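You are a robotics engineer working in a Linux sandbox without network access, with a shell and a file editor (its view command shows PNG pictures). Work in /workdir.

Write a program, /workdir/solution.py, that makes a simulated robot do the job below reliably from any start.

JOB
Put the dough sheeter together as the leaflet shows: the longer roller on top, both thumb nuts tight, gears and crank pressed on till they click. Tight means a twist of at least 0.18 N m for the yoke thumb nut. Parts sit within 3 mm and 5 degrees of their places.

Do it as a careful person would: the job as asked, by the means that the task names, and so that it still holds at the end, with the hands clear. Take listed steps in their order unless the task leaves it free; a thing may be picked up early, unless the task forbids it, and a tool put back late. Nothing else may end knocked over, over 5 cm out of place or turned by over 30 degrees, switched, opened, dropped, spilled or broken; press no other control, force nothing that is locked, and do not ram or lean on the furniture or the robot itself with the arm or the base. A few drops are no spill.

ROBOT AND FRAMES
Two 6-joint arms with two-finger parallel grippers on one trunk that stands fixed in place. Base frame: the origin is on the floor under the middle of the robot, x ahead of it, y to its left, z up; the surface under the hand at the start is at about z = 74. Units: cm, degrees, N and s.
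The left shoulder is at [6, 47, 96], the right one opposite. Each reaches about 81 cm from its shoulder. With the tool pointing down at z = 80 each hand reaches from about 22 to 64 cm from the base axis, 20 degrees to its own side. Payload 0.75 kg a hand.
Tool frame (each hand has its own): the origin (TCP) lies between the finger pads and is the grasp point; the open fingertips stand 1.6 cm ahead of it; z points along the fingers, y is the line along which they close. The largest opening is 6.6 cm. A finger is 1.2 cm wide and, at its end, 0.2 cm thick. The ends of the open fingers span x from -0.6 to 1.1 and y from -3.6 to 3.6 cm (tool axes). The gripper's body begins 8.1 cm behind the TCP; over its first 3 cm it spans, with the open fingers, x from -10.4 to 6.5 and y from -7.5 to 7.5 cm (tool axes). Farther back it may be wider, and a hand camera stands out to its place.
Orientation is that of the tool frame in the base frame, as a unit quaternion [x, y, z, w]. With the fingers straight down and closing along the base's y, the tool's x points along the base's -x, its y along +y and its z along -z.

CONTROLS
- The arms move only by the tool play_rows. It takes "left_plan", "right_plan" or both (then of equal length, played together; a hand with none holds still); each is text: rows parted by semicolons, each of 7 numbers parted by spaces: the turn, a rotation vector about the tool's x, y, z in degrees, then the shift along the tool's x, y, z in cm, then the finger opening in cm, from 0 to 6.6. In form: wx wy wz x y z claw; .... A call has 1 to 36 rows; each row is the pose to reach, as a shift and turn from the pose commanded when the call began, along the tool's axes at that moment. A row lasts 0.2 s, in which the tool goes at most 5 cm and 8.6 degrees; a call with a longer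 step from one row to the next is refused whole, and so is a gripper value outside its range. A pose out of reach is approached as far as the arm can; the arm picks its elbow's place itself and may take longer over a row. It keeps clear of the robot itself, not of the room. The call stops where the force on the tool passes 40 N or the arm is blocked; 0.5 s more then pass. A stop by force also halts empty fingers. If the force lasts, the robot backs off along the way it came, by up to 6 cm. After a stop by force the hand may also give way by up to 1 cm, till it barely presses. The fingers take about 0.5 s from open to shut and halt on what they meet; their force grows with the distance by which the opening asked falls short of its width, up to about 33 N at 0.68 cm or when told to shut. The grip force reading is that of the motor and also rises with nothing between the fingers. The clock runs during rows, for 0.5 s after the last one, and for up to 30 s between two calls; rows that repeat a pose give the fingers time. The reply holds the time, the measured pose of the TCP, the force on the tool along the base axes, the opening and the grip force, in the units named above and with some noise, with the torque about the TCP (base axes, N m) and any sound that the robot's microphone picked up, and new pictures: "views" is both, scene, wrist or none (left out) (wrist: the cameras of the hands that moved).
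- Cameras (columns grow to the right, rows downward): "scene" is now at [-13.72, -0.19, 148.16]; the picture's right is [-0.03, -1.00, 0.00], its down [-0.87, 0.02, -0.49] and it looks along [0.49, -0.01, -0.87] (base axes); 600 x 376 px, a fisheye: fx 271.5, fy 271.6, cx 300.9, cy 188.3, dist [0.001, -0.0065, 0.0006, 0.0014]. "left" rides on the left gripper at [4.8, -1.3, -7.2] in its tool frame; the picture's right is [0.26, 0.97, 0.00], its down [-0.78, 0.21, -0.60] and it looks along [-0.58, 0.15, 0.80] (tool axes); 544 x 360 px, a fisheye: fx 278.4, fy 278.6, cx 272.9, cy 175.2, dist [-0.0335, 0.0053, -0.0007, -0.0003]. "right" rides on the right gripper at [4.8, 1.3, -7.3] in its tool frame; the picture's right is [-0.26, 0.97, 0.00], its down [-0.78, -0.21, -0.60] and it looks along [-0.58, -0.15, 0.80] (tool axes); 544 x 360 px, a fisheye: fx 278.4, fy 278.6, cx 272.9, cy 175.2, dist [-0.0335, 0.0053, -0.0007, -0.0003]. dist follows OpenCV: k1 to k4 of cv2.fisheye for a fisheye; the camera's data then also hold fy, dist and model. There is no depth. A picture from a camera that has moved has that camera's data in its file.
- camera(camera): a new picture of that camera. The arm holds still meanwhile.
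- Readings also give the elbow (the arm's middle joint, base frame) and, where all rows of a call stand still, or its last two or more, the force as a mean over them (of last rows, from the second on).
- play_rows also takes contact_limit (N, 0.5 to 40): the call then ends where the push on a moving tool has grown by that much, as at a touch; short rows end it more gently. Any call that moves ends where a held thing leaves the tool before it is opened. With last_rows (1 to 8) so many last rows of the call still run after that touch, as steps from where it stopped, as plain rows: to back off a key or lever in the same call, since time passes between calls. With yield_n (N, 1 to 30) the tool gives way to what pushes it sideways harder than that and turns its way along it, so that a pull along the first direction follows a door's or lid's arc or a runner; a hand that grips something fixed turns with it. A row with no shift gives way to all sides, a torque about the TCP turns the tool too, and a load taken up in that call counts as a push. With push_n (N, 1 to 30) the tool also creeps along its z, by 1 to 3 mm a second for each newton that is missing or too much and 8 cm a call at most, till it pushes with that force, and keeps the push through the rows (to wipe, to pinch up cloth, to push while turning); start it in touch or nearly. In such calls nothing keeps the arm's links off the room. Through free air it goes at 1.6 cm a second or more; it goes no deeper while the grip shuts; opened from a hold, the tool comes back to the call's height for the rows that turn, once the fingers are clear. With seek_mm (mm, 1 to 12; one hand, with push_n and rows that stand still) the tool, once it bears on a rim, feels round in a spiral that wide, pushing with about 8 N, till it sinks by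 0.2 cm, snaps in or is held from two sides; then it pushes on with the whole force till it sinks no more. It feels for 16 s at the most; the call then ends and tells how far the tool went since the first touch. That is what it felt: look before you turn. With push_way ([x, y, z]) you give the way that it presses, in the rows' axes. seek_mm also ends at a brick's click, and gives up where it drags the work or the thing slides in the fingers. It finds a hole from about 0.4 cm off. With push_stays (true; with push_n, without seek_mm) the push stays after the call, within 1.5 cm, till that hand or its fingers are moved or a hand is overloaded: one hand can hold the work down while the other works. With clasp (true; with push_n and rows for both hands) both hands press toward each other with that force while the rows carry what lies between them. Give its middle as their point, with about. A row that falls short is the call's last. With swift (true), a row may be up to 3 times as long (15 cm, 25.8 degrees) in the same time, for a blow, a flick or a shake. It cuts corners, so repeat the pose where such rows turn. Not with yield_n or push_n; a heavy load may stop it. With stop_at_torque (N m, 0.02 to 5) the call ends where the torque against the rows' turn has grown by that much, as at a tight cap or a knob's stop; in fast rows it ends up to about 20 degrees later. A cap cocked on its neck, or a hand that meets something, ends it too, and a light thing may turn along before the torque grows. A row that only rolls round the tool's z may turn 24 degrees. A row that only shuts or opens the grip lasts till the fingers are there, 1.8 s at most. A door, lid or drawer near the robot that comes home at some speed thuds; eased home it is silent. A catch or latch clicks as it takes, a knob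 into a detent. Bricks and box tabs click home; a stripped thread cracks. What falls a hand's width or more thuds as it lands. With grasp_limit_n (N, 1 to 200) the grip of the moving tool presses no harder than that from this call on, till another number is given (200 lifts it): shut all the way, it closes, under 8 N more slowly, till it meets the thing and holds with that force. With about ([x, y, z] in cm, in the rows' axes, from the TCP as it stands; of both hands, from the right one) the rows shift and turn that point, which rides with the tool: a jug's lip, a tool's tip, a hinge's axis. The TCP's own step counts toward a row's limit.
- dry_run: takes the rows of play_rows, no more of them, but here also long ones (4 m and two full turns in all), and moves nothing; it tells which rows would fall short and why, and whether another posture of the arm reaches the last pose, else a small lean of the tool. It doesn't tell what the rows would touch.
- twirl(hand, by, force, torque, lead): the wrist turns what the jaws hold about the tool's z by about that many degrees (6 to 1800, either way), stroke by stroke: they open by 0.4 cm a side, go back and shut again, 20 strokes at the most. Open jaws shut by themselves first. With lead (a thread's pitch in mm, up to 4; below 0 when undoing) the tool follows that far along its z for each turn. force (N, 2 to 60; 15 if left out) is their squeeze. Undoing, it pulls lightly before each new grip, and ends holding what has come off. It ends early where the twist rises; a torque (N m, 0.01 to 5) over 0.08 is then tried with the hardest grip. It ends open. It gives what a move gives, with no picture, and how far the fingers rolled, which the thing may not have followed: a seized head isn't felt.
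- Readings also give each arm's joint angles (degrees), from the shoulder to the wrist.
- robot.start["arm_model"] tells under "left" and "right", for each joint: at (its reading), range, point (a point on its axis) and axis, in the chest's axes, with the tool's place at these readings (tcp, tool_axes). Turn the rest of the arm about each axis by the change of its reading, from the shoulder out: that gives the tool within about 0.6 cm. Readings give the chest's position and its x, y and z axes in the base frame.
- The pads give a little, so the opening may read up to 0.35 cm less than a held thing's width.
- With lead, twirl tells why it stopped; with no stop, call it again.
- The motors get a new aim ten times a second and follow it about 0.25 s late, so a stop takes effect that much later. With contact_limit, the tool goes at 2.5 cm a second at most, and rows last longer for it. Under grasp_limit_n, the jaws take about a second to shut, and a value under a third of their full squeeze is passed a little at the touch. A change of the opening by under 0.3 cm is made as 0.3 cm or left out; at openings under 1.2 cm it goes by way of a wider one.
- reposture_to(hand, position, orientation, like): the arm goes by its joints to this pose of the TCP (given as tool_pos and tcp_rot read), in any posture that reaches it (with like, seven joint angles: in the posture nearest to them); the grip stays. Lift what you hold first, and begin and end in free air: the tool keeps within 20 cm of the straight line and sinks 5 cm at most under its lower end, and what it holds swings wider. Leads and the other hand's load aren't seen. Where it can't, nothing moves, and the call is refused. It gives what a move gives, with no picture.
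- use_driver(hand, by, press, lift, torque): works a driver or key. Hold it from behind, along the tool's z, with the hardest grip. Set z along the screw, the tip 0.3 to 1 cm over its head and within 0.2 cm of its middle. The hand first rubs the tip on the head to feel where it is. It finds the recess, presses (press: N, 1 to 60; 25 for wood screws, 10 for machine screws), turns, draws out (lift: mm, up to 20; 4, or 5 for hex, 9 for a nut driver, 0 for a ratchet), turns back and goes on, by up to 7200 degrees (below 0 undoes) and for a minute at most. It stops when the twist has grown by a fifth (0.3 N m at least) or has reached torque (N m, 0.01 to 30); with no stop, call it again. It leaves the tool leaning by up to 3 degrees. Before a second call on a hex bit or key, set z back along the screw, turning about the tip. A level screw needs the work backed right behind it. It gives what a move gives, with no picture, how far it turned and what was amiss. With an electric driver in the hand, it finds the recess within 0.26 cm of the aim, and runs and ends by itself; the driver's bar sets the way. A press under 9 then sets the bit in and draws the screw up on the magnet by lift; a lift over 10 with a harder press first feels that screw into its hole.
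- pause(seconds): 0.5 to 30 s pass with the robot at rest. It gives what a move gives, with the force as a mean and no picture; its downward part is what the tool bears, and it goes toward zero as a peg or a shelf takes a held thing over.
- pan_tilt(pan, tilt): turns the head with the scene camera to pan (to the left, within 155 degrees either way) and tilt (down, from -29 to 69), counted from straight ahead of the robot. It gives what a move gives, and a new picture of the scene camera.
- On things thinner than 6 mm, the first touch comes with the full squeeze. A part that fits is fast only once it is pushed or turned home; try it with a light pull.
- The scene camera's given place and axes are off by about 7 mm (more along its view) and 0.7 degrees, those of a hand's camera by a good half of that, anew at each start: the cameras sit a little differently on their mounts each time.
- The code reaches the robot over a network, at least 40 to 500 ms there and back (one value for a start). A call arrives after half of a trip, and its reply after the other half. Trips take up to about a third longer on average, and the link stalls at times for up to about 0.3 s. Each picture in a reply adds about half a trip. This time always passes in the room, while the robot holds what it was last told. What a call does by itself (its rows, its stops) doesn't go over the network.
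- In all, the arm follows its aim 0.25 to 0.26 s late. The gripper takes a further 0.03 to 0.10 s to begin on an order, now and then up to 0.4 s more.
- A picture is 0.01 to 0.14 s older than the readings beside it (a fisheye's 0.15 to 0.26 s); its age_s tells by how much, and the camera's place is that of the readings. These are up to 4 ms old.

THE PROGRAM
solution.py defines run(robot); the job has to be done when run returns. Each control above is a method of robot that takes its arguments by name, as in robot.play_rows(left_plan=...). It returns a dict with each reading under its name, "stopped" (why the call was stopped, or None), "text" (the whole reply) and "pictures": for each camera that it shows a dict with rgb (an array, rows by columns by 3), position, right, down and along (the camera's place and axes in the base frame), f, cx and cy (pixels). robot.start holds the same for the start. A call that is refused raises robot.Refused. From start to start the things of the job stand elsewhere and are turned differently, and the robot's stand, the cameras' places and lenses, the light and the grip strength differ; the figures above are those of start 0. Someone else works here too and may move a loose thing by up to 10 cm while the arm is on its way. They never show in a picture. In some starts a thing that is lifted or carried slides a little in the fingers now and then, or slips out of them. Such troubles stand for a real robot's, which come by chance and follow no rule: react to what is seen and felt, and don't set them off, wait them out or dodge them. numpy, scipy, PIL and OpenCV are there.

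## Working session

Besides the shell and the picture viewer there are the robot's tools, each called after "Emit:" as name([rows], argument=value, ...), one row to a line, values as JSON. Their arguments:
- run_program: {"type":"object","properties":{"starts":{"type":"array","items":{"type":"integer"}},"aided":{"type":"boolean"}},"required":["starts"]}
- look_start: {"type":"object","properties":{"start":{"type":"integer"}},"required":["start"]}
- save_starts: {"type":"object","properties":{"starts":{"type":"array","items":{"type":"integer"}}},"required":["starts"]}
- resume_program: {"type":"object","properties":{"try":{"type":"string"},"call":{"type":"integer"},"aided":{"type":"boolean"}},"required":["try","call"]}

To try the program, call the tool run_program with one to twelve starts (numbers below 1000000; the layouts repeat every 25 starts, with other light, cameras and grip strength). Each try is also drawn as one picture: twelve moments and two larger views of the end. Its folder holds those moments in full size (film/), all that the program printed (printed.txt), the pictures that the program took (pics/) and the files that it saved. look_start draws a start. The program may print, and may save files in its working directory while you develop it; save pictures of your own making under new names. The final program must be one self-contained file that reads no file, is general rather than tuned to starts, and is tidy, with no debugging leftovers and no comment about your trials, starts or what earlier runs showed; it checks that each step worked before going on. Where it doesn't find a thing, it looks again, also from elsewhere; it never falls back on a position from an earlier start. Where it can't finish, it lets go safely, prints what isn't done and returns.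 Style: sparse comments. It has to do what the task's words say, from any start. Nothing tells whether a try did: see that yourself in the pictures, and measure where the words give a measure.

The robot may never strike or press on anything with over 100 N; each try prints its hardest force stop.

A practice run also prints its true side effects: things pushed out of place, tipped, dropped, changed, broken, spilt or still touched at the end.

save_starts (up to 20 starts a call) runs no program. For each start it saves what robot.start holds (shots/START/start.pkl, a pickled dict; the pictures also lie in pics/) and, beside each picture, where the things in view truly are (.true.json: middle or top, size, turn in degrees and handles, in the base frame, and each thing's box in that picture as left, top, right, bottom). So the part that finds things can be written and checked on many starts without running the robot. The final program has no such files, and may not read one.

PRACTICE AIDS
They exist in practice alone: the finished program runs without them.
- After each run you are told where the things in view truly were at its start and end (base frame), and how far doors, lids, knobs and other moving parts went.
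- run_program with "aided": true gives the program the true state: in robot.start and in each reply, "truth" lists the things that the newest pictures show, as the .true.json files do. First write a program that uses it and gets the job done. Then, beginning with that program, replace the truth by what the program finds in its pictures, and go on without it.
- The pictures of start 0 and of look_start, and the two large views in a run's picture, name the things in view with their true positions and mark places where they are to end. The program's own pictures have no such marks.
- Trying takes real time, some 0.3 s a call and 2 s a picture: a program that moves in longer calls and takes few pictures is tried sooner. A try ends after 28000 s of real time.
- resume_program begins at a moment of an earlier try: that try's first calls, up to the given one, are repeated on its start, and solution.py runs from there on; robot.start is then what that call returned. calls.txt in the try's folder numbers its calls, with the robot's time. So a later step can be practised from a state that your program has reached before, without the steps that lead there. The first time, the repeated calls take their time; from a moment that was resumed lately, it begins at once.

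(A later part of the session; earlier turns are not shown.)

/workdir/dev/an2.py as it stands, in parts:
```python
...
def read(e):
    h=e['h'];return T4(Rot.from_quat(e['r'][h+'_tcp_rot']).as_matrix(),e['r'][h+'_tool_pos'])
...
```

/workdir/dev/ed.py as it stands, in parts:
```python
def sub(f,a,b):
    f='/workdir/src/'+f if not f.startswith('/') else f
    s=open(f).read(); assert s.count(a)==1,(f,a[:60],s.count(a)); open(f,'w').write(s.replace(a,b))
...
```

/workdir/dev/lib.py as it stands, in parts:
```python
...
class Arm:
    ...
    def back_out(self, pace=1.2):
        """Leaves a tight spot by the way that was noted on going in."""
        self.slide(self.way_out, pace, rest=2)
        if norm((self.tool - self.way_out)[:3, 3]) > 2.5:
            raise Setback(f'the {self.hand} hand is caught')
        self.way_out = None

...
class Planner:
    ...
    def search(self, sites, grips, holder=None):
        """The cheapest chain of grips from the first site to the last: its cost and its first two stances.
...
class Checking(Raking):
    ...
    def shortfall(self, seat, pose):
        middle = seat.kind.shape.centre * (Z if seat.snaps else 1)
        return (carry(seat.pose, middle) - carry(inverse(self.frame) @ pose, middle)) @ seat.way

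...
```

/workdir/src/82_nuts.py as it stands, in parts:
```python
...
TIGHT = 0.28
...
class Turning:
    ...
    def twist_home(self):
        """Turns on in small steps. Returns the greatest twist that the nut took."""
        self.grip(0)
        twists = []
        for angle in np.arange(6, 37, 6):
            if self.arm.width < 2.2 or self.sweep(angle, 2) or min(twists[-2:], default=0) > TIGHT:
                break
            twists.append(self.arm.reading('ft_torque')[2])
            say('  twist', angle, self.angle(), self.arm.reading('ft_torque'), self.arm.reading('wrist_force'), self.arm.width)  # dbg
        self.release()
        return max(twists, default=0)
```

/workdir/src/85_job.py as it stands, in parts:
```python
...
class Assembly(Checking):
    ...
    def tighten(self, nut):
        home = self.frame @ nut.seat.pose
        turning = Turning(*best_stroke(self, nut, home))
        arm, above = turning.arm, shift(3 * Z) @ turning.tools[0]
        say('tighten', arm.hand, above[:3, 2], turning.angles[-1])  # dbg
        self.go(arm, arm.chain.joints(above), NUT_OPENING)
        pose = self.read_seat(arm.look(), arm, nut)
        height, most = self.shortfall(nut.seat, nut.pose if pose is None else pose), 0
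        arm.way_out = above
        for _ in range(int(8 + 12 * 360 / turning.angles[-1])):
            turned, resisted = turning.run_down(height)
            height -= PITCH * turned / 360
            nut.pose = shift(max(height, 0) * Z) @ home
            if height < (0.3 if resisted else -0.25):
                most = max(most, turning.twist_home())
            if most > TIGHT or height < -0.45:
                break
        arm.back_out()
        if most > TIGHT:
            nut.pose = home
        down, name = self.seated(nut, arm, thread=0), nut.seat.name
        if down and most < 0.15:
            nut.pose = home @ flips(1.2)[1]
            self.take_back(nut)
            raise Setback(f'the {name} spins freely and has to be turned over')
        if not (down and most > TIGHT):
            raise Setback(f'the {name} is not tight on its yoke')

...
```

```bash
cd /workdir && cat src/81_rake.py src/73_push.py
```

```text
# ---------------------------------------------------------------- raking out a part

AWKWARD = 42
RAKE = Grips(grip_poses([0, -3, 0.3], -X, -Z, np.array([-48])), 1.8, 0)[0]


class Raking(Handling):
    def occupant(self, seat):
        return next((part for part in self.standing() if part.seat is seat), None)

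    def effort(self, part):
        """The cost of fetching a part, once the seats before its own are filled."""
        empty = [seat for seat in self.seats if not self.occupant(seat)]
        turn = [seat.kind for seat in empty].index(part.kind)
        return Planner(self, part, empty[:turn]).fetch(empty[turn])[0]

    def latest(self, part, within):
        """What is now known of a loose part."""
        near = [other for other in self.loose(part.kind) if norm(other.centre - part.centre) < within]
        return min(near, key=lambda other: norm(other.centre - part.centre), default=None)

    def trace(self, part):
        """The same, after a look round if the part has been lost from sight."""
        if not (self.latest(part, 3) or self.look_for([part.kind], 3)):
            self.lay_aside()
            self.look_for([part.kind], 12)
        return self.latest(part, 12)

    def yokes_besides(self, part):
        return [yoke for yoke in self.loose(self.kinds['yoke']) if norm(yoke.centre - part.centre) > 1]

    def pass_over(self, yoke, arm):
        """Lays a yoke where an arm can take it by one end."""
        planner, start = Planner(self, yoke), table_site(yoke.kind, yoke.pose)
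        sites = (site for site in planner.relay_sites(60) if planner.stance(arm, site, RAKE).cost < 6)
        relays, grips = planner.relay_sites(12), yoke.kind.grips + planner.makeshift_grips(12000)
        plans = [planner.search([start, *relays, site], grips) for site in itertools.islice(sites, 12)]
        _, first, second = min(plans, key=lambda plan: plan[0], default=(0, None, None))
        ready = first and self.hover(yoke, first)
        if ready:
            self.take(*ready)
            stance = Planner(self, ready[0]).stance(first.arm, second.site, ready[0].grip(first.arm.width))
            self.lay_aside() if stance.pose is None else self.lay(stance)

    def take_rake(self, arm, part):
        """Ends with a yoke other than the part in that hand, held by one end."""
        self.lay_aside()
        for attempt in range(8):
            self.look_for([self.kinds['yoke']], 6)
            choices = sorted(((Planner(self, yoke).stance(arm, table_site(yoke.kind, yoke.pose), RAKE), yoke)
                              for yoke in self.yokes_besides(part)), key=lambda choice: choice[0].cost)
            if choices and choices[0][0].cost > 15:
                self.pass_over(choices[attempt % len(choices)][1], arm)
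            elif choices:
                ready = self.hover(*choices[0][::-1])
                if ready:
                    self.take(*ready)
                    return self.gauge_rake(arm, arm.look())
        raise Setback('no yoke could be taken for a rake')

    def gauge_rake(self, arm, view):
        """Finds how far the yoke stands out of the fingers."""
        rake = self.held[arm]
        fits = [fit_edges([view], rake.kind.shape, T, [0.04, 0.15, 0.08, 0.5, 0.5, 0.5], T, self.scenery(), (4, 3, 2))
                for T in rake.pose @ shift(np.arange(-0.8, 0.81, 0.2)[:, None] * Y)]
        fit = max(fits, key=lambda fit: fit.quality)
        say('  rake', untwist(inverse(rake.pose) @ fit.pose), fit.quality)  # dbg
        if fit.quality > 0.5:
            rake.pose, rake.grasp = fit.pose, inverse(arm.tool) @ fit.pose

    def next_push(self, part):
        """With the rake in hand if that still helps, else with a yoke in the better hand, else with a finger.

        Also tells whether a yoke has to be taken first.
        """
        pusher, yoke = Pusher(self, part), self.kinds['yoke']
        if not (self.held or self.yokes_besides(part)):
            return pusher.by_finger(), False
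        pushes = [pusher.by_rake(arm, yoke, rake.grasp, arm.width) for arm, rake in self.held.items()]
        if not any(push.gain > 1.5 for push in pushes):
            pushes += [pusher.by_rake(arm, yoke, inverse(RAKE.tools), 1.8) for arm in self.arms if arm not in self.held]
        push = max(pushes, key=lambda push: push.gain * (1 + (push.arm in self.held)))
        return push, push.arm not in self.held

    def sweep(self, part, push):
        """Makes the push. Returns the part as it is found afterwards."""
        arm, (above, behind, end, off) = push.arm, push.stops
        self.go(arm, arm.chain.joints(above), push.opening)
        view = arm.look()
        ready = arm not in self.held or self.check_hold(arm, view)
        self.observe(view, arm)
        if not (ready and self.latest(part, 0.5)):
            return self.trace(part)
        part, arm.way_out = self.latest(part, 0.5), above
        arm.slide(behind, pace=0.8, contact_limit=20)
        arm.settle(behind, [0.2, 0.2, 0.12, 1, 1, 1], tries=2)
        say('  behind', err(arm, behind), arm.reading('wrist_force'))  # dbg
        part.pose = push.pose
        self.forget(part)
        arm.slide(end, pace=0.5, contact_limit=20)
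        say('  pushed', err(arm, end), arm.reading('wrist_force'))  # dbg
        arm.way_out = off
        arm.back_out()
        view = arm.look()
        if arm in self.held:
            self.check_hold(arm, view)
        self.observe(view, arm)
        return self.trace(part)

    def helps(self, part, push):
        """Whether a push gains something without making the part harder to grip."""
        if push.gain < 0.3:
            return False
        before, pose, part.pose = self.effort(part), part.pose, push.pose
        after, part.pose = self.effort(part), pose
        note('  efforts', before, after)  # dbg
        return before > 2 * AWKWARD or after < before + 2

    def rake_out(self, part):
        """Pushes a part out of a spot where it is hard to grip. Tells whether it has set about that."""
        begun = False
        for _ in range(12):
            push, needs_rake = self.next_push(part)
            note('  push', part.kind.name, part.centre, push.gain, needs_rake, push.arm and (push.arm.hand, (push.stops[2] - push.stops[1])[:2, 3], carry(push.pose, part.kind.shape.centre)), 'call', self.robot.n)  # dbg
            if not self.helps(part, push):
                break
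            begun = True
            if needs_rake:
                self.take_rake(push.arm, part)
            part = self.trace(part) if needs_rake else self.sweep(part, push)
            if part is None or (not needs_rake and self.effort(part) < AWKWARD - 6):
                break
        self.lay_aside()
        return begun

    def gather(self):
        """Rakes out the parts that are hard to grip, while there still is a yoke to do it with."""
        self.lay_aside()
        for limit in (AWKWARD, 2 * AWKWARD, 2 * AWKWARD):
            self.look_for(self.kinds.values(), 10)
            awkward = [part for part in self.loose() if part.kind.name != 'roller rest' and self.effort(part) > limit]
            if not awkward:
                return
            for part in filter(None, map(self.trace, awkward)):
                self.rake_out(part)


# ---------------------------------------------------------------- pushing a part to where it can be gripped

@dataclass
class Push:
    """Tool poses above and behind a part, at the end of the push and off it; and where the part should come to lie."""
    gain: float = 0
    arm: Arm = None
    opening: float = 0
    stops: list = None
    pose: np.ndarray = None


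class Pusher(Planner):
    """Chooses a push that takes a part out of the frame's shadow and nearer to an arm."""

    def __init__(self, place, part):
        super().__init__(place, part)
        self.itself = Obstacles([b.at(part.pose) for b in self.kind.bulk])
        self.outline = carry(part.pose, self.kind.outline)
        self.gyration = norm((self.outline - part.centre)[:, :2], axis=1).mean()

    def remoteness(self, poses):
        """How far the part would lie from the better arm, and more for what stands in that hand's way."""
        spots, choices = carry(poses, self.kind.shape.centre) * (X + Y) + TABLE * Z, []
        for arm in self.place.arms:
            back = (arm.chain.base[:3, 3] - spots) * (X + Y)
            room = [self.standing.nearest(spots + high * Z + far * unit(back)) for far, high in ((0, 9), (9, 9), (16, 12))]
            choices.append(np.interp(norm(back, axis=-1), [55, 74, 94], [0, 19, 59]) + [2, 1, 1] @ np.maximum(0, 8 - np.array(room)))
        return np.min(choices, 0)

    def outcomes(self, balls, radii, moves):
        """Where the part comes to lie when sets of balls move along the table, and what that gains."""
        poses, sound, solid = np.tile(self.part.pose, (len(moves), 1, 1)), np.ones(len(moves), bool), self.kind.solid
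        for step, share in enumerate(np.linspace(0, 1, 81)):
            points = carry(inverse(poses), balls + share * moves[:, None])
            depths = radii - solid.nearest(points)
            point, depth = points[np.arange(len(moves)), depths.argmax(1)][:, None], np.maximum(depths.max(1), 0)
            ways = np.einsum('nij,nj->ni', poses[:, :3, :3], solid.nearest(point - 0.05 * np.eye(3)) - solid.nearest(point + 0.05 * np.eye(3)))
            sound &= (depth == 0) | (np.abs(ways[:, 2]) < 0.07)
            ways, centres = unit(ways * (X + Y) + 1e-9), carry(poses, self.kind.shape.centre)
            levers = np.cross(carry(poses, point)[:, 0] - centres, ways)[:, 2] / self.gyration
            steps = depth / (1 + levers ** 2)
            poses = shift(centres + steps[:, None] * ways) @ spin(Z, np.degrees(steps * levers / self.gyration)) @ shift(-centres) @ poses
            if step % 20 == 19:
                sound &= self.standing.nearest(carry(poses, self.kind.outline[::20])).min(1) > 0.2
        sound &= self.place.cell_values(self.place.inland(3), carry(poses, self.kind.shape.centre))
        return poses, np.where(sound, self.remoteness(self.part.pose) - self.remoteness(poses), -1)

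    def room(self, arm, body, tools, moves, least):
        """How freely the arm stands at both ends of pushes; only where that may pass least is it worked out fully."""
        q = arm.chain.joints(np.array([tools, shift(moves) @ tools]))
        room = np.minimum(0.5, (slack(q - arm.offsets).min(0) - 1) / 4)
        for end in (0, 1, None):
            i = room > least
            if i.any():
                gaps = self.itself.hand_gap(body, tools[i], 0.6) - 0.1 if end is None else self.obstacles.gap(arm.chain, body, q[end, i], 0.5)
                room[i] = np.minimum(room[i], gaps)
        return room

    def breed(self, arm, body, tip, spots, moves, rounds=40):
        """Leans the hand to fit pushes from these spots, and draws each out toward its full move as far as there is room."""
        rng, n = self.place.rng, len(spots)
        turns = spin(Z, rng.uniform(0, 360, n)) @ spin(Y, rng.uniform(95, 170, n)) @ spin(Z, rng.uniform(0, 360, n))
        room, lengths = np.full(n, -3.0), np.full(n, 1.5)
        for spread in np.geomspace(35, 4, rounds * (n > 0)):
            rivals = rng.integers(n, size=(n, 6))
            fittest = rivals[np.arange(n), (np.minimum(room, 0.2) + lengths / 10)[rivals].argmax(1)]
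            changes = np.c_[np.zeros((n, 3)), rng.normal(0, spread, (n, 3)) * rng.choice([0.3, 1], (n, 1))]
            tried = twist(changes) @ turns[np.where(rng.random(n) < 0.5, np.arange(n), fittest)]
            longer = np.minimum(norm(moves, axis=1), lengths + (room > 0.2) * rng.exponential(1.5, n))
            least = np.where(longer > lengths, 0.2, room)
            found = self.room(arm, body, shift(spots) @ tried @ shift(-tip), longer[:, None] * unit(moves), least)
            better = found > least
            turns[better], room[better], lengths[better] = tried[better], found[better], longer[better]
        return (shift(spots) @ turns @ shift(-tip))[room > 0.15], (lengths[:, None] * unit(moves))[room > 0.15]

    def candidates(self, arm, body, tip):
        """Free ways for a point of the tool to come down beside the part and push it, the most promising first."""
        rng, n = self.place.rng, 3000
        ways = carry(spin(Z, rng.uniform(0, 360, n)), X)
        spots = self.outline[rng.integers(len(self.outline), size=n)] - rng.uniform(0.5, 2.5, (n, 1)) * ways
        spots[:, 2] = TABLE + rng.uniform(0.4, max(0.6 * np.ptp(self.outline[:, 2]), 0.7), n)
        moves = rng.uniform(3, 12, (n, 1)) * ways
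        useful = (self.itself.nearest(spots) > 0.5) & (self.outcomes(spots[:, None], 0.5, moves)[1] > 0.5)
        tools, moves = self.breed(arm, body, tip, spots[useful][:300], moves[useful][:300])
        gains = self.outcomes(carry(tools, tip)[:, None], 0.5, moves)[1] if len(tools) else np.zeros(0)
        for T, move in ((tools[i], moves[i]) for i in np.argsort(-gains)):
            for up in (1, 4, 0):
                out = shift(3 * unit(up * Z - T[:3, 2]))
                stops = [out @ T, T, shift(move) @ T, out @ shift(move - 0.5 * unit(move)) @ T]
                legs = [glide(a, b, 0.8) for a, b in zip(stops, stops[1:])]
                q = arm.chain.joints(np.concatenate(legs))
                if (slack(q - arm.offsets).min() > 1 and self.itself.hand_gap(body, legs[0], 0.3).min() > 0.2
                        and self.obstacles.gap(arm.chain, body, q, 0.2).min() > 0.1):
                    yield stops
                    break

    def best(self, arm, body, tip, opening):
        """The push that gains most, also when it runs a little to either side."""
        best = Push()
        for stops in itertools.islice(self.candidates(arm, body, tip), 60):
            move, balls = (stops[2] - stops[1])[:3, 3], body.balls.reshape(-1, 4)
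            balls = balls[carry(stops[1], balls[:, :3])[:, 2] < self.outline[:, 2].max() + 0.5]
            asides = np.outer([0, -0.35, 0.35], np.cross(Z, unit(move)))
            poses, gains = self.outcomes(carry(stops[1], balls[:, :3]) + asides[:, None], balls[:, 3], np.tile(move, (3, 1)))
            if gains.mean() > best.gain:
                best = Push(gains.mean(), arm, opening, stops, poses[0])
        return best

    def by_finger(self):
        fingers = [(0.0, TIP)] + [(OPEN, TIP + side * OPEN / 2 * Y) for side in SIDES]
        return max((self.best(arm, hand_body(opening), tip, opening) for arm in self.place.arms for opening, tip in fingers),
                   key=lambda push: push.gain)

    def by_rake(self, arm, kind, grasp, width):
        outline = carry(grasp, kind.outline)
        return self.best(arm, Body(width, outline), outline[norm(outline - TIP, axis=1).argsort()[-20:]].mean(0), 0.0)
```

```bash
cd /workdir && awk '/checkpoint s7/,/checkpoint s8/' runs/053_start154/log.txt | cut -c1-200 | head -120
```

```text
== checkpoint s7 after call 235
  push top bearing [63.96 -1.96 75.7 ] 3.85 True ('left', array([ 4.81, -3.89]), array([67.53, -4.74, 75.7 ])) call 235
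  efforts inf inf
  [view 60 table]
  hover [ 0.15  0.08  0.   -0.   -0.    0.05] 13.91 16
  at part [ 0.04 -0.01  0.08  0.11 -0.12 -0.22] open 4.2
  width 1.72 of 1.8 z [ 0. -0. -1.] [ 0.3 -1.   5.1]
  [view 61 hold]
  hold  [-0.02  0.01  0.01 -0.02 -0.15  0.1 ] q 0.72 | loose [-0.03  0.    0.06  0.1  -1.02  0.08] 0.74
SETBACK right top bearing m stopped: stopped in row 5 (right hand): the held thing left the tool call 243
  push top bearing [63.96 -1.96 75.7 ] 3.11 True ('right', array([-0.12,  1.9 ]), array([63.69, -0.69, 75.7 ])) call 248
  efforts inf inf
  [view 63 table]
  hover [-0.03  0.04 -0.   -0.01 -0.   -0.03] 10.54 16
  at part [-0.03  0.07  0.07  0.15  0.06  0.26] open 4.2
  width 1.72 of 1.8 z [ 0.7  -0.25 -0.67] [-2.6 -0.9  1.3]
  [view 64 hold]
  hold  [-0.05  0.    0.   -0.03  0.2  -0.06] q 0.66 | loose [-0.19 -0.03  0.3   0.2  -0.11  0.19] 0.67
  rake [-0.03 -0.3  -0.07 -0.28 -0.08 -0.22] 0.68
  push top bearing [63.96 -1.96 75.7 ] 3.65 False ('right', array([0.35, 2.04]), array([63.72, -0.51, 75.7 ])) call 255
  efforts inf inf
  [view 65 hold]
  hold  [ 0.   -0.01 -0.    0.04 -0.16  0.23] q 0.68 | loose [-0.05 -0.01  0.11  0.1  -0.4   0.26] 0.68
  behind [-0.04 -0.02  0.1  -0.14 -0.02  0.26] [-6.3 -3.1 -0.1]
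  pushed [-0.01 -0.1   0.04 -0.24  0.07  0.35] [-7.2 -3.5  0.2]
  [view 67 hold]
  hold  [ 0.    0.    0.   -0.01 -0.07 -0.02] q 0.68 | loose [-0.01 -0.    0.03 -0.03 -0.14 -0.02] 0.68
  push top bearing [63.75 -0.7  75.7 ] 2.59 False ('right', array([-0.49,  1.42]), array([63.41,  0.3 , 75.7 ])) call 265
  efforts inf 43.84
  [view 70 hold]
  hold  [ 0.   -0.   -0.   -0.04 -0.08 -0.3 ] q 0.52 | loose [ 0.01 -0.    0.05 -0.43  2.43 -0.69] 0.61
  behind [ 0.11  0.04  0.09 -0.34 -0.3   0.11] [-7.7 -3.4  0.5]
  pushed [-0.13 -0.13 -0.32 -0.31  0.13  0.08] [-0.6 -1.3  0.4]
  [view 72 hold]
  hold  [-0.01 -0.02 -0.    0.01 -0.26 -0.28] q 0.53 | loose [-0.86  0.03 -0.3  -0.6   7.86 -0.67] 0.62
  push top bearing [63.71 -0.27 75.7 ] 2.07 False ('right', array([-0.52,  1.41]), array([63.37,  0.58, 75.7 ])) call 277
  efforts inf 44.82
  [view 75 hold]
  hold SLID [ 0.    0.02 -0.   -0.13 -0.06 -0.36] q 0.5 | loose [ 0.03  0.02  0.03 -0.49  4.62  0.25] 0.65
  push top bearing [63.71 -0.27 75.7 ] 2.56 False ('right', array([-0.1,  1.5]), array([63.38,  0.71, 75.7 ])) call 280
  efforts inf 48.25
  [view 77 hold]
  hold  [ 0.    0.01  0.   -0.    0.1   0.04] q 0.63 | loose [-0.05 -0.01  0.13  0.26  0.14 -0.12] 0.63
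  behind [-0.03  0.04 -0.02 -0.2  -0.11  0.22] [-6.1 -2.3  1.9]
  pushed [ 0.    0.04  0.03 -0.15 -0.22  0.33] [-6.  -3.7  1.2]
  [view 79 hold]
  hold  [-0.    0.01 -0.    0.01  0.01  0.06] q 0.62 | loose [ 0.02  0.02 -0.04  0.07  0.02  0.2 ] 0.62
  push top bearing [63.81  0.53 75.7 ] 8.67 True ('left', array([4.29, 2.67]), array([66.1 ,  3.36, 75.7 ])) call 291
  efforts 43.01 36.38
  laid [33.05  4.57 74.  ] [-0.02  0.11 -0.07  0.14  0.23  0.19] [-3.3 -2.7  2.2]
  [view 82 table]
  [view 83 table]
  hover [ 0.15  0.17 -0.    0.02 -0.03 -0.1 ] 10.63 16
  at part [ 0.03 -0.04 -0.   -0.25  0.29 -0.  ] open 4.2
  width 1.72 of 1.8 z [ 0.13 -0.73 -0.67] [-0.1  1.4  1.9]
  [view 84 hold]
  hold  [-0.03 -0.03  0.01  0.15  0.4   0.54] q 0.64 | loose [-0.16  0.01  0.25  0.22  0.33  0.69] 0.65
  rake [ 0.01 -0.18 -0.04  0.   -0.09 -0.18] 0.65
  push top bearing [63.81  0.53 75.7 ] 13.71 False ('left', array([ 4.12, 11.08]), array([68.97,  6.59, 75.7 ])) call 307
  efforts 43.94 inf
  laid [45.61 24.49 74.  ] [ 0.04  0.13 -0.    0.16 -0.26 -0.16] [-2.9  2.8  5.5]
  [view 85 table]
  push top bearing [63.81  0.53 75.7 ] 9.79 True ('left', array([3.3 , 3.51]), array([65.97,  3.69, 75.7 ])) call 314
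  efforts 48.43 36.6
  [view 86 table]
  hover [ 0.03  0.04 -0.    0.03  0.   -0.09] 10.38 16
  at part [ 0.03  0.14 -0.08  0.13 -0.27 -0.04] open 4.2
  width 1.72 of 1.8 z [ 0.57  0.48 -0.67] [-2.8  2.4  1.2]
  [view 87 hold]
  hold  [-0.05 -0.02  0.    0.13  0.22  0.39] q 0.62 | loose [-0.16  0.01  0.21  0.31  0.08  0.44] 0.65
  rake [ 0.02 -0.33 -0.06 -0.24  0.01 -0.23] 0.66
  push top bearing [63.81  0.53 75.7 ] 13.64 False ('left', array([3.81, 5.01]), array([67.  ,  5.07, 75.7 ])) call 321
  efforts 44.75 36.78
  [view 88 hold]
  hold  [-0.    0.01 -0.    0.02  0.1   0.05] q 0.66 | loose [ 0.03  0.01 -0.07  0.11  0.27  0.06] 0.66
  behind [-0.04 -0.02  0.03 -0.06  0.28 -0.08] [-3.7  2.6  1.6]
  pushed [-0.04 -0.06 -0.09  0.    0.19 -0.49] [-6.5  2.2  2.1]
  [view 90 hold]
  hold  [ 0.01 -0.   -0.    0.01  0.08  0.02] q 0.66 | loose [ 0.03 -0.01 -0.06  0.01  0.26 -0.05] 0.66
  laid [39.44 14.65 74.  ] [ 0.03  0.02  0.    0.05  0.02 -0.05] [-3.2  1.4  4.9]
  [view 94 table]
right top bearing cost 32.96 left relay [66.47  5.17 75.7 ] t 1087.1 call 341
  [view 95 table]
  hover [-0.   -0.04  0.   -0.01  0.01  0.07] 7.82 16
  at part [-0.   -0.1   0.1   0.17  0.01 -0.52] open 4.9
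  width 2.26 of 2.5 z [ 0.6  -0.45 -0.67] [-0.6  0.1  0.5]
  [view 96 hold]
  hold  [-0.08  0.02 -0.03  0.38  0.01 -0.53] q 0.62 | loose [-0.05  0.   -0.04  1.95  3.34 -0.39] 0.68
  laid [38.3 -5.2 74. ] [ 0.07 -0.01 -0.05  0.09 -0.29 -0.18] [-1.3  2.4  3.9]
  [view 97 table]
right top bearing cost 0.25 right direct [38.14 -5.07 75.69] t 1118.4 call 355
  [view 98 table]
  hover [-0.04 -0.1   0.01 -0.01  0.09 -0.9 ] 11.81 16
  at part [ 0.07 -0.06  0.01  0.07  0.19 -0.2 ] open 4.7
  width 2.23 of 2.3 z [-0.07  0.25 -0.96] [-1.6 -1.5  1.7]
  [view 99 hold]
  hold  [ 0.01 -0.    0.   -0.04  0.02 -0.18] q 0.71 | loose [ 0.01 -0.    0.02 -0.14  0.11 -0.23] 0.72
  [view 100 hold]
  hold  [0.   0.   0.   0.01 0.05 0.19] q 0.71 | loose [-0.    0.    0.    0.04  0.18  0.23] 0.71
  frame [ 0.04 -0.01  0.03 -0.03  0.01  0.11] q 0.73 215.44
  short 0.0 z [ 0.27  0.   -0.96] right
  lined up [ 0.05 -0.04  3.79  0.07 -0.23 -0.01]
  feel 3.5 left 2.91 [-0.06  0.03  2.91 -0.1  -0.32  0.11] [0.6 0.3 0.9]
  feel 3.5 left 2.91 [-0.06  0.03  2.91 -0.1  -0.32  0.11] [0.6 0.3 0.9]
  feel 3.5 left 2.91 [-0.06  0.03  2.91 -0.1  -0.32  0.11] [0.6 0.3 0.9]
  feel 3.5 left 2.91 [-0.06  0.03  2.91 -0.1  -0.32  0.11] [0.6 0.3 0.9]
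  feel 1.7 left 1.15 [-0.07 -0.04  1.15 -1.18 -0.18 -0.03] [1.4 1.4 2.4]
  feel 1.7 left 1.15 [-0.07 -0.04  1.15 -1.18 -0.18 -0.03] [1.4 1.4 2.4]
  feel 1.7 left 1.15 [-0.07 -0.04  1.15 -1.18 -0.18 -0.03] [1.4 1.4 2.4]
  feel 1.7 left 1.15 [-0.07 -0.04  1.15 -1.18 -0.18 -0.03] [1.4 1.4 2.4]
  down 0.02 [ 0.02  0.    0.02 -0.06 -0.03 -0.05] [-3.3  0.  10.3]
  [view 101 seated]
  frame [ 0.02 -0.03  0.02 -0.05 -0.02  0.09] q 0.72 259.15
  seated 0.7 44.16 0.93 short 0.02
== checkpoint s8 after call 378
```

```bash
cd /workdir/dev && cat > n9.py <<'E'
import glob,re,sys,numpy as np
rows=[]
for run in sorted(sum((glob.glob(f'/workdir/runs/{r}_*') for r in sys.argv[1].split(',')),[])):
    log=open(run+'/log.txt').read()
    for part in log.split('\ntighten ')[1:]:
        part=part.split('== checkpoint')[0]
        tz=lambda l:float(re.search(r'\[([^\]]*)\]',l).group(1).split()[2])
        free=[tz(l) for l in part.splitlines() if l.startswith('  turned')]
        tw=[tz(l) for l in part.splitlines() if l.startswith('  twist')]
        rows.append((max(tw,default=0),run[-12:],np.median(free),tw[-6:],len(free),part.count('torque grew'),part.count('left the tool')+part.count('passed its limit')))
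rows.sort()
for r in rows[:int(sys.argv[2])]: print(r[0],r[1],'friction %.2f'%r[2],r[3:])
print(len(rows),np.percentile([r[0] for r in rows],[5,25,50,75,95]),'strokes',np.mean([r[4] for r in rows]),'stops',np.mean([r[5] for r in rows]),'bad',sum(r[6] for r in rows))
E
python n9.py 047,048,051,053 14
```

```text
0.29 047_start108 friction 0.03 ([0.01, 0.04, 0.05, 0.07, 0.03, 0.29], 8, 2, 0)
0.29 053_start143 friction 0.09 ([0.29], 27, 0, 0)
0.31 047_start103 friction 0.04 ([-0.01, 0.18, 0.09, 0.05, 0.31, 0.3], 19, 1, 3)
0.31 047_start106 friction 0.02 ([0.05, 0.04, 0.02, 0.07, 0.06, 0.31], 9, 3, 0)
0.31 047_start108 friction 0.03 ([0.04, 0.05, 0.07, 0.19, 0.31, 0.29], 8, 1, 1)
0.31 048_start117 friction 0.01 ([0.31], 8, 2, 0)
0.31 048_start121 friction 0.03 ([0.31], 7, 1, 0)
0.31 051_start132 friction 0.04 ([0.31], 8, 2, 0)
0.32 053_start138 friction 0.04 ([0.32], 17, 1, 1)
0.32 053_start141 friction 0.03 ([0.21, 0.26, 0.19, 0.09, 0.12, 0.32], 7, 1, 0)
0.33 047_start109 friction 0.04 ([0.28, 0.33, 0.22, 0.1, 0.04, 0.28], 8, 2, 0)
0.34 047_start100 friction 0.04 ([0.34], 9, 3, 0)
0.34 053_start137 friction 0.03 ([0.34], 8, 2, 0)
0.35 048_start115 friction 0.03 ([0.06, 0.06, 0.04, 0.15, 0.35, 0.31], 8, 2, 0)
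90 [0.31   0.38   0.42   0.4575 0.49  ] strokes 11.155555555555555 stops 2.1 bad 29
```

```bash
cd /workdir && for r in runs/051_* runs/053_*; do awk '/^tighten/{on=1} /== checkpoint/{on=0} on' $r/log.txt | grep -B3 -A2 "left the tool\|passed its limit" | cut -c1-140 | sed "s/^/${r: -3} /"; done | head -120
```

```text
126   at [-0.05  0.14  0.12 -0.03 -0.04  1.36]
126   turned 87.84 2.48 [ 0.03 -0.16  0.03] [-7.8  5.8 -9.8] [-0.09  0.08 -0.05] 1366.9
126   at [-0.13  0.07  0.05  0.19  0.26  0.94]
126    the left arm stopped: stopped in row 17 (left hand): the held thing left the tool; the commanded pose is now the measured one
126   turned 87.4 0.0 [-0.06 -0.08  0.05] [-4.6  3.9 -1.4] [ 0.2  -0.14  1.71] 1381.0
126   at [ 0.   -0.    0.09 -0.45 -0.18  0.77]
128   at [ 0.02 -0.03 -0.26 -0.25 -0.18  0.61]
128   turned 138.48 2.48 [0.06 0.01 0.16] [-1.9  0.7 -7.4] [0.05 0.08 0.01] 1363.1
128   at [ 0.18 -0.07  0.22 -0.54 -0.49  0.59]
128    the left arm stopped: stopped in row 25 (left hand): the held thing left the tool; the commanded pose is now the measured one
128   turned 136.49 0.0 [-0.07 -0.06  0.04] [-2.1  2.8 -0.8] [ 0.24 -0.12  1.24] 1382.6
128   at [ 0.05 -0.07 -0.06 -0.19 -0.29 -0.04]
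128 --
128   at [-0.01  0.13  0.39  0.32 -0.35  0.72]
128   turned 139.44 2.38 [0.03 0.04 0.07] [-4.3 -3.8 -8.9] [ 0.13 -0.06  0.38] 1665.4
128   at [ 0.21  0.09  0.78  0.83 -0.77  0.33]
128    the right arm stopped: stopped in row 6 (right hand): the held thing left the tool; the commanded pose is now the measured one
128   turned 19.01 0.0 [ 0.07 -0.09  0.01] [-0.5  0.  -1.8] [-0.04  0.05  1.13] 1679.5
128   at [ 0.04  0.17  0.13  0.33 -0.27  0.27]
130   at [-0.04 -0.03  0.07 -0.05 -0.07  0.19]
130   turned 139.91 2.4 [-0.08  0.15  0.  ] [ 0.7 -0.6 -1.1] [-0.   -0.02  0.17] 1028.1
130   at [-0.04  0.01  0.09 -0.03 -0.17  0.26]
130    the right arm stopped: stopped in row 21 (right hand): the held thing left the tool; the commanded pose is now the measured one
130   turned 115.44 0.0 [0.06 0.01 0.02] [-1.1 -1.5 -0.6] [0.18 0.24 1.37] 1046.0
130   at [ 0.12  0.1   0.49  0.5  -0.48 -0.16]
130 --
130   twist 18 16.62 [-0.16  0.24  0.25] [ 5.5  4.9 -2.4] 2.38
130   twist 24 23.01 [-0.1   0.16  0.21] [ 5.6  5.8 -2.1] 2.43
130   twist 30 28.78 [0.04 0.13 0.19] [ 4.2  4.  -1.4] 2.46
130    the right arm stopped: stopped in row 3 (right hand): the held thing left the tool; the commanded pose is now the measured one
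130   at [-0.15 -0.04 -0.33 -0.26  0.27  0.2 ]
130   turned 137.95 2.46 [ 0.24 -0.19  0.32] [-4.  -8.1 -6.9] [ 0.49 -0.12  0.48] 1091.1
131   at [-0.03  0.05 -0.09  0.35  0.29  0.03]
131   turned 319.83 2.48 [0.22 0.03 0.05] [ 3.9 -3.3 -8.4] [-0.04  0.02 -0.14] 1034.9
131   at [ 0.01 -0.06  0.52 -0.12 -0.44 -0.12]
131    the left arm stopped: stopped in row 5 (left hand): the held thing left the tool; the commanded pose is now the measured one
131   turned 185.27 0.0 [-0.02  0.03 -0.05] [-1.1  1.1 -0.5] [ 0.21 -0.25  0.7 ] 1061.7
131   at [-0.12  0.04  0.12  0.22  0.38 -0.09]
133   at [-0.02  0.01  0.53  0.36 -0.03  1.54]
133   twist 6 4.71 [-0.17  0.03  0.06] [1.6 1.6 6.6] 2.47
133   twist 12 11.57 [ 0.02  0.04 -0.09] [-3.5 -3.9 -5.2] 2.41
133    the right arm stopped: stopped in row 3 (right hand): the held thing left the tool; the commanded pose is now the measured one
133   at [-0.    0.06  0.05  0.05 -0.18  0.22]
133    the right arm stopped: stopped in row 19 (right hand): the held thing left the tool; the commanded pose is now the measured one
133   turned 107.79 0.0 [-0.06  0.08  0.  ] [0.9 1.7 0.4] [0.16 0.22 1.04] 1817.8
133   at [ 0.06 -0.07  0.05  0.2  -0.28 -0.24]
134   twist 30 28.81 [-0.04  0.    0.05] [ -3.6  -2.3 -11.7] 2.4
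134   twist 36 35.14 [ 0.08 -0.11  0.06] [ -4.9  -3.9 -12.5] 2.4
134   at [ 0.23 -0.22 -0.09 -0.13  0.17  0.12]
134    the right arm stopped: stopped in row 12 (right hand): the held thing left the tool; the commanded pose is now the measured one
134   turned 227.4 0.0 [-0.05  0.08  0.01] [ 0.5 -0.5  0.2] [ 0.45 -0.1   0.86] 1567.9
134   at [ 0.   -0.07 -0.1  -0.23  0.01  0.84]
138   at [ 0.1  -0.09  0.42 -0.35 -0.31  0.62]
138   turned 139.14 2.38 [-0.14 -0.17  0.09] [-8.2  5.2 -8.7] [-0.06 -0.14  0.3 ] 1054.5
138   at [-0.04 -0.03  0.23 -0.25  0.06  1.18]
138    the left arm stopped: stopped in row 22 (left hand): the held thing left the tool; the commanded pose is now the measured one
138   turned 124.05 0.0 [-0.11 -0.05  0.02] [-3.6  3.1 -1.5] [ 0.25 -0.23  1.27] 1072.3
138   at [-0.01  0.12 -0.3  -0.09 -0.09  0.57]
142   at [-0.06 -0.05 -0.26 -0.31  0.28  1.16]
142   turned 319.2 2.39 [0.07 0.12 0.03] [ 4.   4.6 -9. ] [-0.03 -0.07 -0.34] 1120.9
142   at [ 0.22  0.17  0.13  0.76 -0.41  0.37]
142    the right arm stopped: stopped in row 17 (right hand): the held thing left the tool; the commanded pose is now the measured one
142   turned 90.03 0.0 [-0.07  0.06 -0.03] [ 1.2  1.  -0.2] [-0.05  0.36  0.91] 1140.5
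142   at [ 0.05  0.02 -0.01  0.1  -0.14  0.14]
154   at [-0.   -0.07  0.29 -0.38 -0.01  0.42]
154   turned 99.65 2.39 [ 0.04 -0.18  0.04] [ -4.5   3.8 -11.1] [0.03 0.15 0.21] 1668.7
154   at [ 0.02 -0.06  0.13 -0.08 -0.17  0.41]
154    the left arm stopped: stopped in row 14 (left hand): the held thing left the tool; the commanded pose is now the measured one
154   turned 74.34 0.0 [-0.1  -0.1  -0.04] [-2.   2.4 -1.7] [0.33 0.11 1.57] 1685.7
154   at [-0.05 -0.05  0.03 -0.41 -0.17  0.2 ]
154 --
154   at [ 0.11  0.11  0.24  0.1  -0.21  0.87]
154   turned 319.08 2.42 [ 0.06 -0.11  0.01] [ 3.9  3.  -9.5] [0.02 0.06 0.08] 2205.3
154   at [ 0.01  0.03  0.17  0.   -0.26  0.52]
154    the right arm stopped: stopped in row 25 (right hand): the force on the tool passed its limit at 40 N (the readings are from after the st
154   turned 134.54 0.0 [ 0.01 -0.09 -0.01] [1.6 1.  0.7] [0.21 0.03 0.63] 2228.5
154   at [-0.   -0.1  -0.08 -0.1   0.07  0.16]
```

```bash
cd /workdir/dev && cat > /tmp/e.py <<'E'
from ed import *
sub('85_job.py',"height, most = self.shortfall(nut.seat, nut.pose if pose is None else pose), 0","height, twists = self.shortfall(nut.seat, nut.pose if pose is None else pose), [0, 0]")
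sub('85_job.py',"""                most = max(most, turning.twist_home())
            if most > TIGHT or height < -0.45:
                break
        arm.back_out()
""","""                twists = sorted(twists + turning.twist_home())
            if twists[-2] > TIGHT or twists[-1] > 1.25 * TIGHT or height < -0.45:
                break
        arm.back_out()
        most = twists[-1]
""")
sub('82_nuts.py',"Returns the greatest twist that the nut took.","Returns the twists that the nut took.")
sub('82_nuts.py',"        return max(twists, default=0)","        return twists")
E
PYTHONPATH=. python /tmp/e.py; python build.py; sed -n 1,400p ../src/72_plan.py
```

```text
3007 lines


# ---------------------------------------------------------------- choosing arm and grip

HOVER = 5.5
RELAY_COST = 12


def posture_cost(arm, q, load=0.0):
    room = slack(q - arm.offsets)
    strains = (10 - room) / 5, (60 - q[..., 2]) / 15, (shoulder_torque(q, load) - LIFT_LIMIT + 0.5) / 0.45
    return np.where(room > 1.2, (np.maximum(0, strains) ** 2).sum(0), np.inf)


@dataclass(eq=False)
class Site:
    """Poses of a part that serve alike, each with a cost; at a seat also with the shift that takes the part clear."""
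    poses: np.ndarray
    costs: np.ndarray
    seat: Seat = None
    outs: np.ndarray = None

    def exits(self, tools, i):
        """Tool poses from which to come and to which to go, the best first."""
        if self.seat:
            return [shift(self.outs[i]) @ tools]
        back = -tools[..., :3, 2]
        return [shift(far * unit(back + up * Z)) @ tools for far, up in ((HOVER, 0.3), (HOVER, 0), (HOVER, 3), (2.5, 0))]


def table_site(kind, pose, cost=0.0):
    return Site(pose @ kind.turns, np.full(len(kind.turns), cost))


def seat_site(seat, frame, turns=None):
    turns = next(t for t in (turns, seat.turns, seat.kind.turns) if t is not None)
    shorts = np.repeat(seat.shorts, len(turns))
    outs = -(seat.depth + 3 - shorts)[:, None] * (frame[:3, :3] @ seat.way)
    return Site(frame @ products(seat.short_by(seat.shorts), turns), 1.5 * shorts, seat, outs)


@dataclass
class Stance:
    """How an arm stands at a site: the part's pose, the tool's, and the tool's when it is clear."""
    cost: float = np.inf
    arm: Arm = None
    site: Site = None
    grip: Grips = None
    pose: np.ndarray = None
    tool: np.ndarray = None
    clear: np.ndarray = None


class Planner:
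    """Chooses how to take one part to its seat: straight, or by laying it down and gripping it anew."""

    def __init__(self, place, part, filled=()):
        self.place, self.part, self.kind = place, part, part.kind
        bulk = place.bulk(but=[part]) + [b.at(place.frame @ seat.pose) for seat in filled for b in seat.kind.bulk]
        self.obstacles, self.standing = Obstacles(bulk), Obstacles(bulk[1:])
        balls = hand_body(3.0).balls.reshape(-1, 4)
        self.hull = balls[ConvexHull(balls[:, :3]).vertices]

    def clears_table(self, tools):
        return (tools[..., 2, :3] @ self.hull[:, :3].T - self.hull[:, 3]).min(-1) + tools[..., 2, 3] > TABLE

    def reach_costs(self, arm, site, grips):
        """For each pose of the site and each grip, by the joints and the table alone."""
        tools = site.poses[:, None] @ grips
        costs = np.full(tools.shape[:2], np.inf)
        above = self.clears_table(tools)
        tools, i = tools[above], np.nonzero(above)[0]
        q, there = arm.chain.joints(tools), arm.chain.joints(site.exits(tools, i)[-1])
        shunned = sum(7 * np.exp(-(norm(tools[:, :3, :3] - T[:3, :3], axis=(1, 2)) / 0.5) ** 2) * (norm((tools - T)[:, :3, 3], axis=1) < 4)
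                      for T in self.place.mishaps)
        strain = posture_cost(arm, np.array([q, there]), self.kind.weight * (1.25 if site.seat else 1)).max(0)
        costs[above] = np.where(np.abs(there - q).max(-1) < 50, site.costs[i] + shunned + strain, np.inf)
        return costs

    def stance(self, arm, site, grip):
        """The best pose of the site that leaves room for the hand."""
        costs = self.reach_costs(arm, site, grip.tools[None])[:, 0]
        body = hand_body(round(grip.widths + (0.5 if site.seat else SPARE), 1))
        order = [i for i in np.argsort(costs) if np.isfinite(costs[i])]
        tools = site.poses @ grip.tools
        best = Stance()
        for i in itertools.compress(order, self.obstacles.hand_gap(body, tools[order], 0.2) > 0.1):
            for k, clear in enumerate(site.exits(tools[i], i)):
                if costs[i] + k >= best.cost:
                    break
                way = glide(tools[i], clear, 1.0)
                q = arm.chain.joints(way)
                if slack(q - arm.offsets).min() < 1 or self.obstacles.gap(arm.chain, body, q, 0.2).min() < 0.1:
                    continue
                cost = costs[i] + k
                if not site.seat:
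                    if self.kind.solid.hand_gap(body, inverse(site.poses[i]) @ glide(tools[i], clear, 0.3)[:12], 0.1).min() < 0.03:
                        cost += 10 if self.part in self.place.held.values() else np.inf
                    swept = self.standing.nearest(carry(way[1:] @ inverse(grip.tools), self.kind.outline[::5]))
                    cost += 6 * (1 - self.standing.hand_gap(body, way, 1.0).min()) ** 2 + 15 * (swept.min() < 0)
                if cost < best.cost:
                    best = Stance(cost, arm, site, grip, site.poses[i], tools[i], clear)
        return best

    def random_tools(self, count):
        """Tool poses, in the part's axes, that have the fingertips somewhere in it."""
        rng = self.place.rng
        points = carry(self.part.pose, self.kind.outline[rng.integers(len(self.kind.outline), size=(count, 2))].mean(1))
        points[:, 2] = rng.uniform(TABLE + 0.2, np.maximum(points[:, 2], TABLE + 0.6))
        return (inverse(self.part.pose) @ shift(points) @ spin(Z, rng.uniform(0, 360, count)) @ spin(X, 180 + rng.normal(0, 12, count))
                @ spin(Y, rng.uniform(-70, 60, count)) @ shift(-TIP))

    def makeshift_grips(self, count):
        """Random grips, for a part that lies awkwardly."""
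        pose = self.part.pose
        site, found = Site(pose[None], np.zeros(1)), NO_GRIPS
        for some in np.array_split(self.random_tools(count), count // 4000):
            for arm in self.place.arms:
                grips = self.kind.makeshift_grips(some[np.isfinite(self.reach_costs(arm, site, some)[0])][:400])
                grips = grips[grips.gaps(self.obstacles, pose, SPARE, 0.2) > 0.1]
                found += grips[grips.gaps(self.kind.solid, EYE, SPARE, 0.1) > 0.05]
            if len(found) > 300:
                break
        return found[np.argsort(found.costs)[:120]]

    def relay_sites(self, count, drop=0.0, rests=None):
        """Free places on the table or so high over it, mostly where both arms reach; dearer where a missing part may lie."""
        place, rng, kind, n = self.place, self.place.rng, self.kind, 60 * count
        spots = np.c_[rng.uniform([23, -45], [60, 45], (n, 2)), np.full(n, TABLE + drop)]
        far = np.max([norm(spots - arm.chain.base[:3, 3], axis=1) for arm in place.arms], 0)
        spots = spots[rng.random(n) < np.where(far < 66, 1, 0.08)]
        rests = np.array(rests or kind.rests[:1] * 2 + kind.rests)
        poses = shift(spots) @ spin(Z, rng.uniform(0, 360, len(spots))) @ rests[rng.integers(len(rests), size=len(spots))]
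        points = kind.outline[::len(kind.outline) // 30]
        inner, unsure = place.inland(2), fatten(place.suspicion() > 0.1, 1) & (not place.complete())
        free = (T for T in poses if self.standing.nearest(carry(T, points)).min() > 3 and place.cell_values(inner, carry(T, points)).all())
        return [table_site(kind, T, 8 * place.cell_values(unsure, carry(T, points)).mean()) for T in itertools.islice(free, count)]

    def search(self, sites, grips, holder=None):
        """The cheapest chain of grips from the first site to the last: its cost and its first two stances.

        With a holder, the part is in that arm's hand, by the last of the grips.
        """
        arms = self.place.arms
        holds = list(itertools.product(arms, range(len(grips))))
        costs = np.array([np.concatenate([self.reach_costs(arm, site, grips.tools).min(0) for arm in arms]) for site in sites])
        fees = np.array([RELAY_COST + 0.03 * norm((site.poses[0] - sites[-1].poses[0])[:3, 3]) for site in sites[:-1]] + [0])
        if sites[-1].seat:
            costs[-1, np.tile(grips.costs, len(arms)) >= MAKESHIFT] = np.inf
        stances = {}
        if holder:
            hold = holds.index((holder, len(grips) - 1))
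            costs[:, np.arange(len(holds)) % len(grips) == len(grips) - 1] += np.where(np.array(arms) == holder, 0, np.inf)
            costs[0] = np.where(np.arange(len(holds)) == hold, 0, np.inf)
            stances[0, hold] = None
        for _ in range(1500):
            ahead = np.r_[np.full(len(sites) - 1, np.inf), 0]
            for _ in range(4):
                onward = (costs + (ahead + fees)[:, None])[1:]
                totals = costs + np.tile(grips.costs, len(arms)) + onward.min(0)
                ahead[:-1] = totals[:-1].min(1)
            if not np.isfinite(ahead[0]):
                break
            chain, at = [], 0
            while at != len(sites) - 1 and len(chain) < 8:
                hold = totals[at].argmin()
                chain += [(at, hold), (1 + onward[:, hold].argmin(), hold)]
                at = chain[-1][0]
            unchecked = [link for link in chain[:1] + chain[:0:-1] if link not in stances]
            if not unchecked:
                return ahead[0], stances[chain[0]], stances[chain[1]]
            for at, hold in unchecked:
                arm, k = holds[hold]
                stances[at, hold] = self.stance(arm, sites[at], grips[k])
                costs[at, hold] = stances[at, hold].cost
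                if stances[at, hold].pose is None:
                    break
        return np.inf, None, None

    def fetch(self, seat):
        """The cost of bringing the part from the table to the seat, and how to take it up."""
        start, goal, grips = table_site(self.kind, self.part.pose), seat_site(seat, self.place.frame), self.kind.grips
        plans = [self.search([start, goal], grips)]
        for relays, samples, good in ((60, 12000, RELAY_COST), (120, 120000, 1e3)):
            if min(plan[0] for plan in plans) > good:
                grips = self.kind.grips + self.makeshift_grips(samples)
                plans.append(self.search([start, *self.relay_sites(relays), goal], grips))
        if min(plan[0] for plan in plans) > 1e3 and not self.kind.upright(self.part.pose):
            plans.append(self.search([start, table_site(self.kind, self.part.pose, RELAY_COST)], grips))
        return min(plans, key=lambda plan: plan[0])

    def onward(self, arm, seat):
        """Where to take the part that an arm holds: to its seat, or to a place on the table."""
        firm = self.part.steady and self.kind.holds_firmly(inverse(self.part.grasp))
        held = self.part.grip(arm.width, 0 if firm else MAKESHIFT)
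        goal = seat_site(seat, self.place.frame)
        stance = self.stance(arm, goal, held) if firm else Stance()
        for relays, drop in ((80, 0), (80, 0.25), (240, 0.25)):
            if stance.cost > 2 * RELAY_COST:
                found = self.search([goal, *self.relay_sites(relays, drop), goal], self.kind.grips + held[None], arm)
                if found[2]:
                    return found[2]
        return stance if stance.arm else self.aside(arm)

    def aside(self, arm):
        """Where to lay down the part that an arm holds: upright, if need be by letting it topple, or else in any way."""
        kind, held = self.kind, self.part.grip(arm.width)
        ways = [(0, kind.rests[:1]), (0.25, kind.rests[:1]), *((0.5, kind.tilted(angle)) for angle in (30, 45, 55))]
        for drop, rests in ways + [(drop, kind.rests) for drop in (0, 0.6, 1.5)]:
            stances = [self.stance(arm, site, held) for site in self.relay_sites(100, drop, rests)]
            if any(stance.arm for stance in stances):
                return min(stances, key=lambda stance: stance.cost)
        raise Setback(f'there is no place to lay the {kind.name} down')
```

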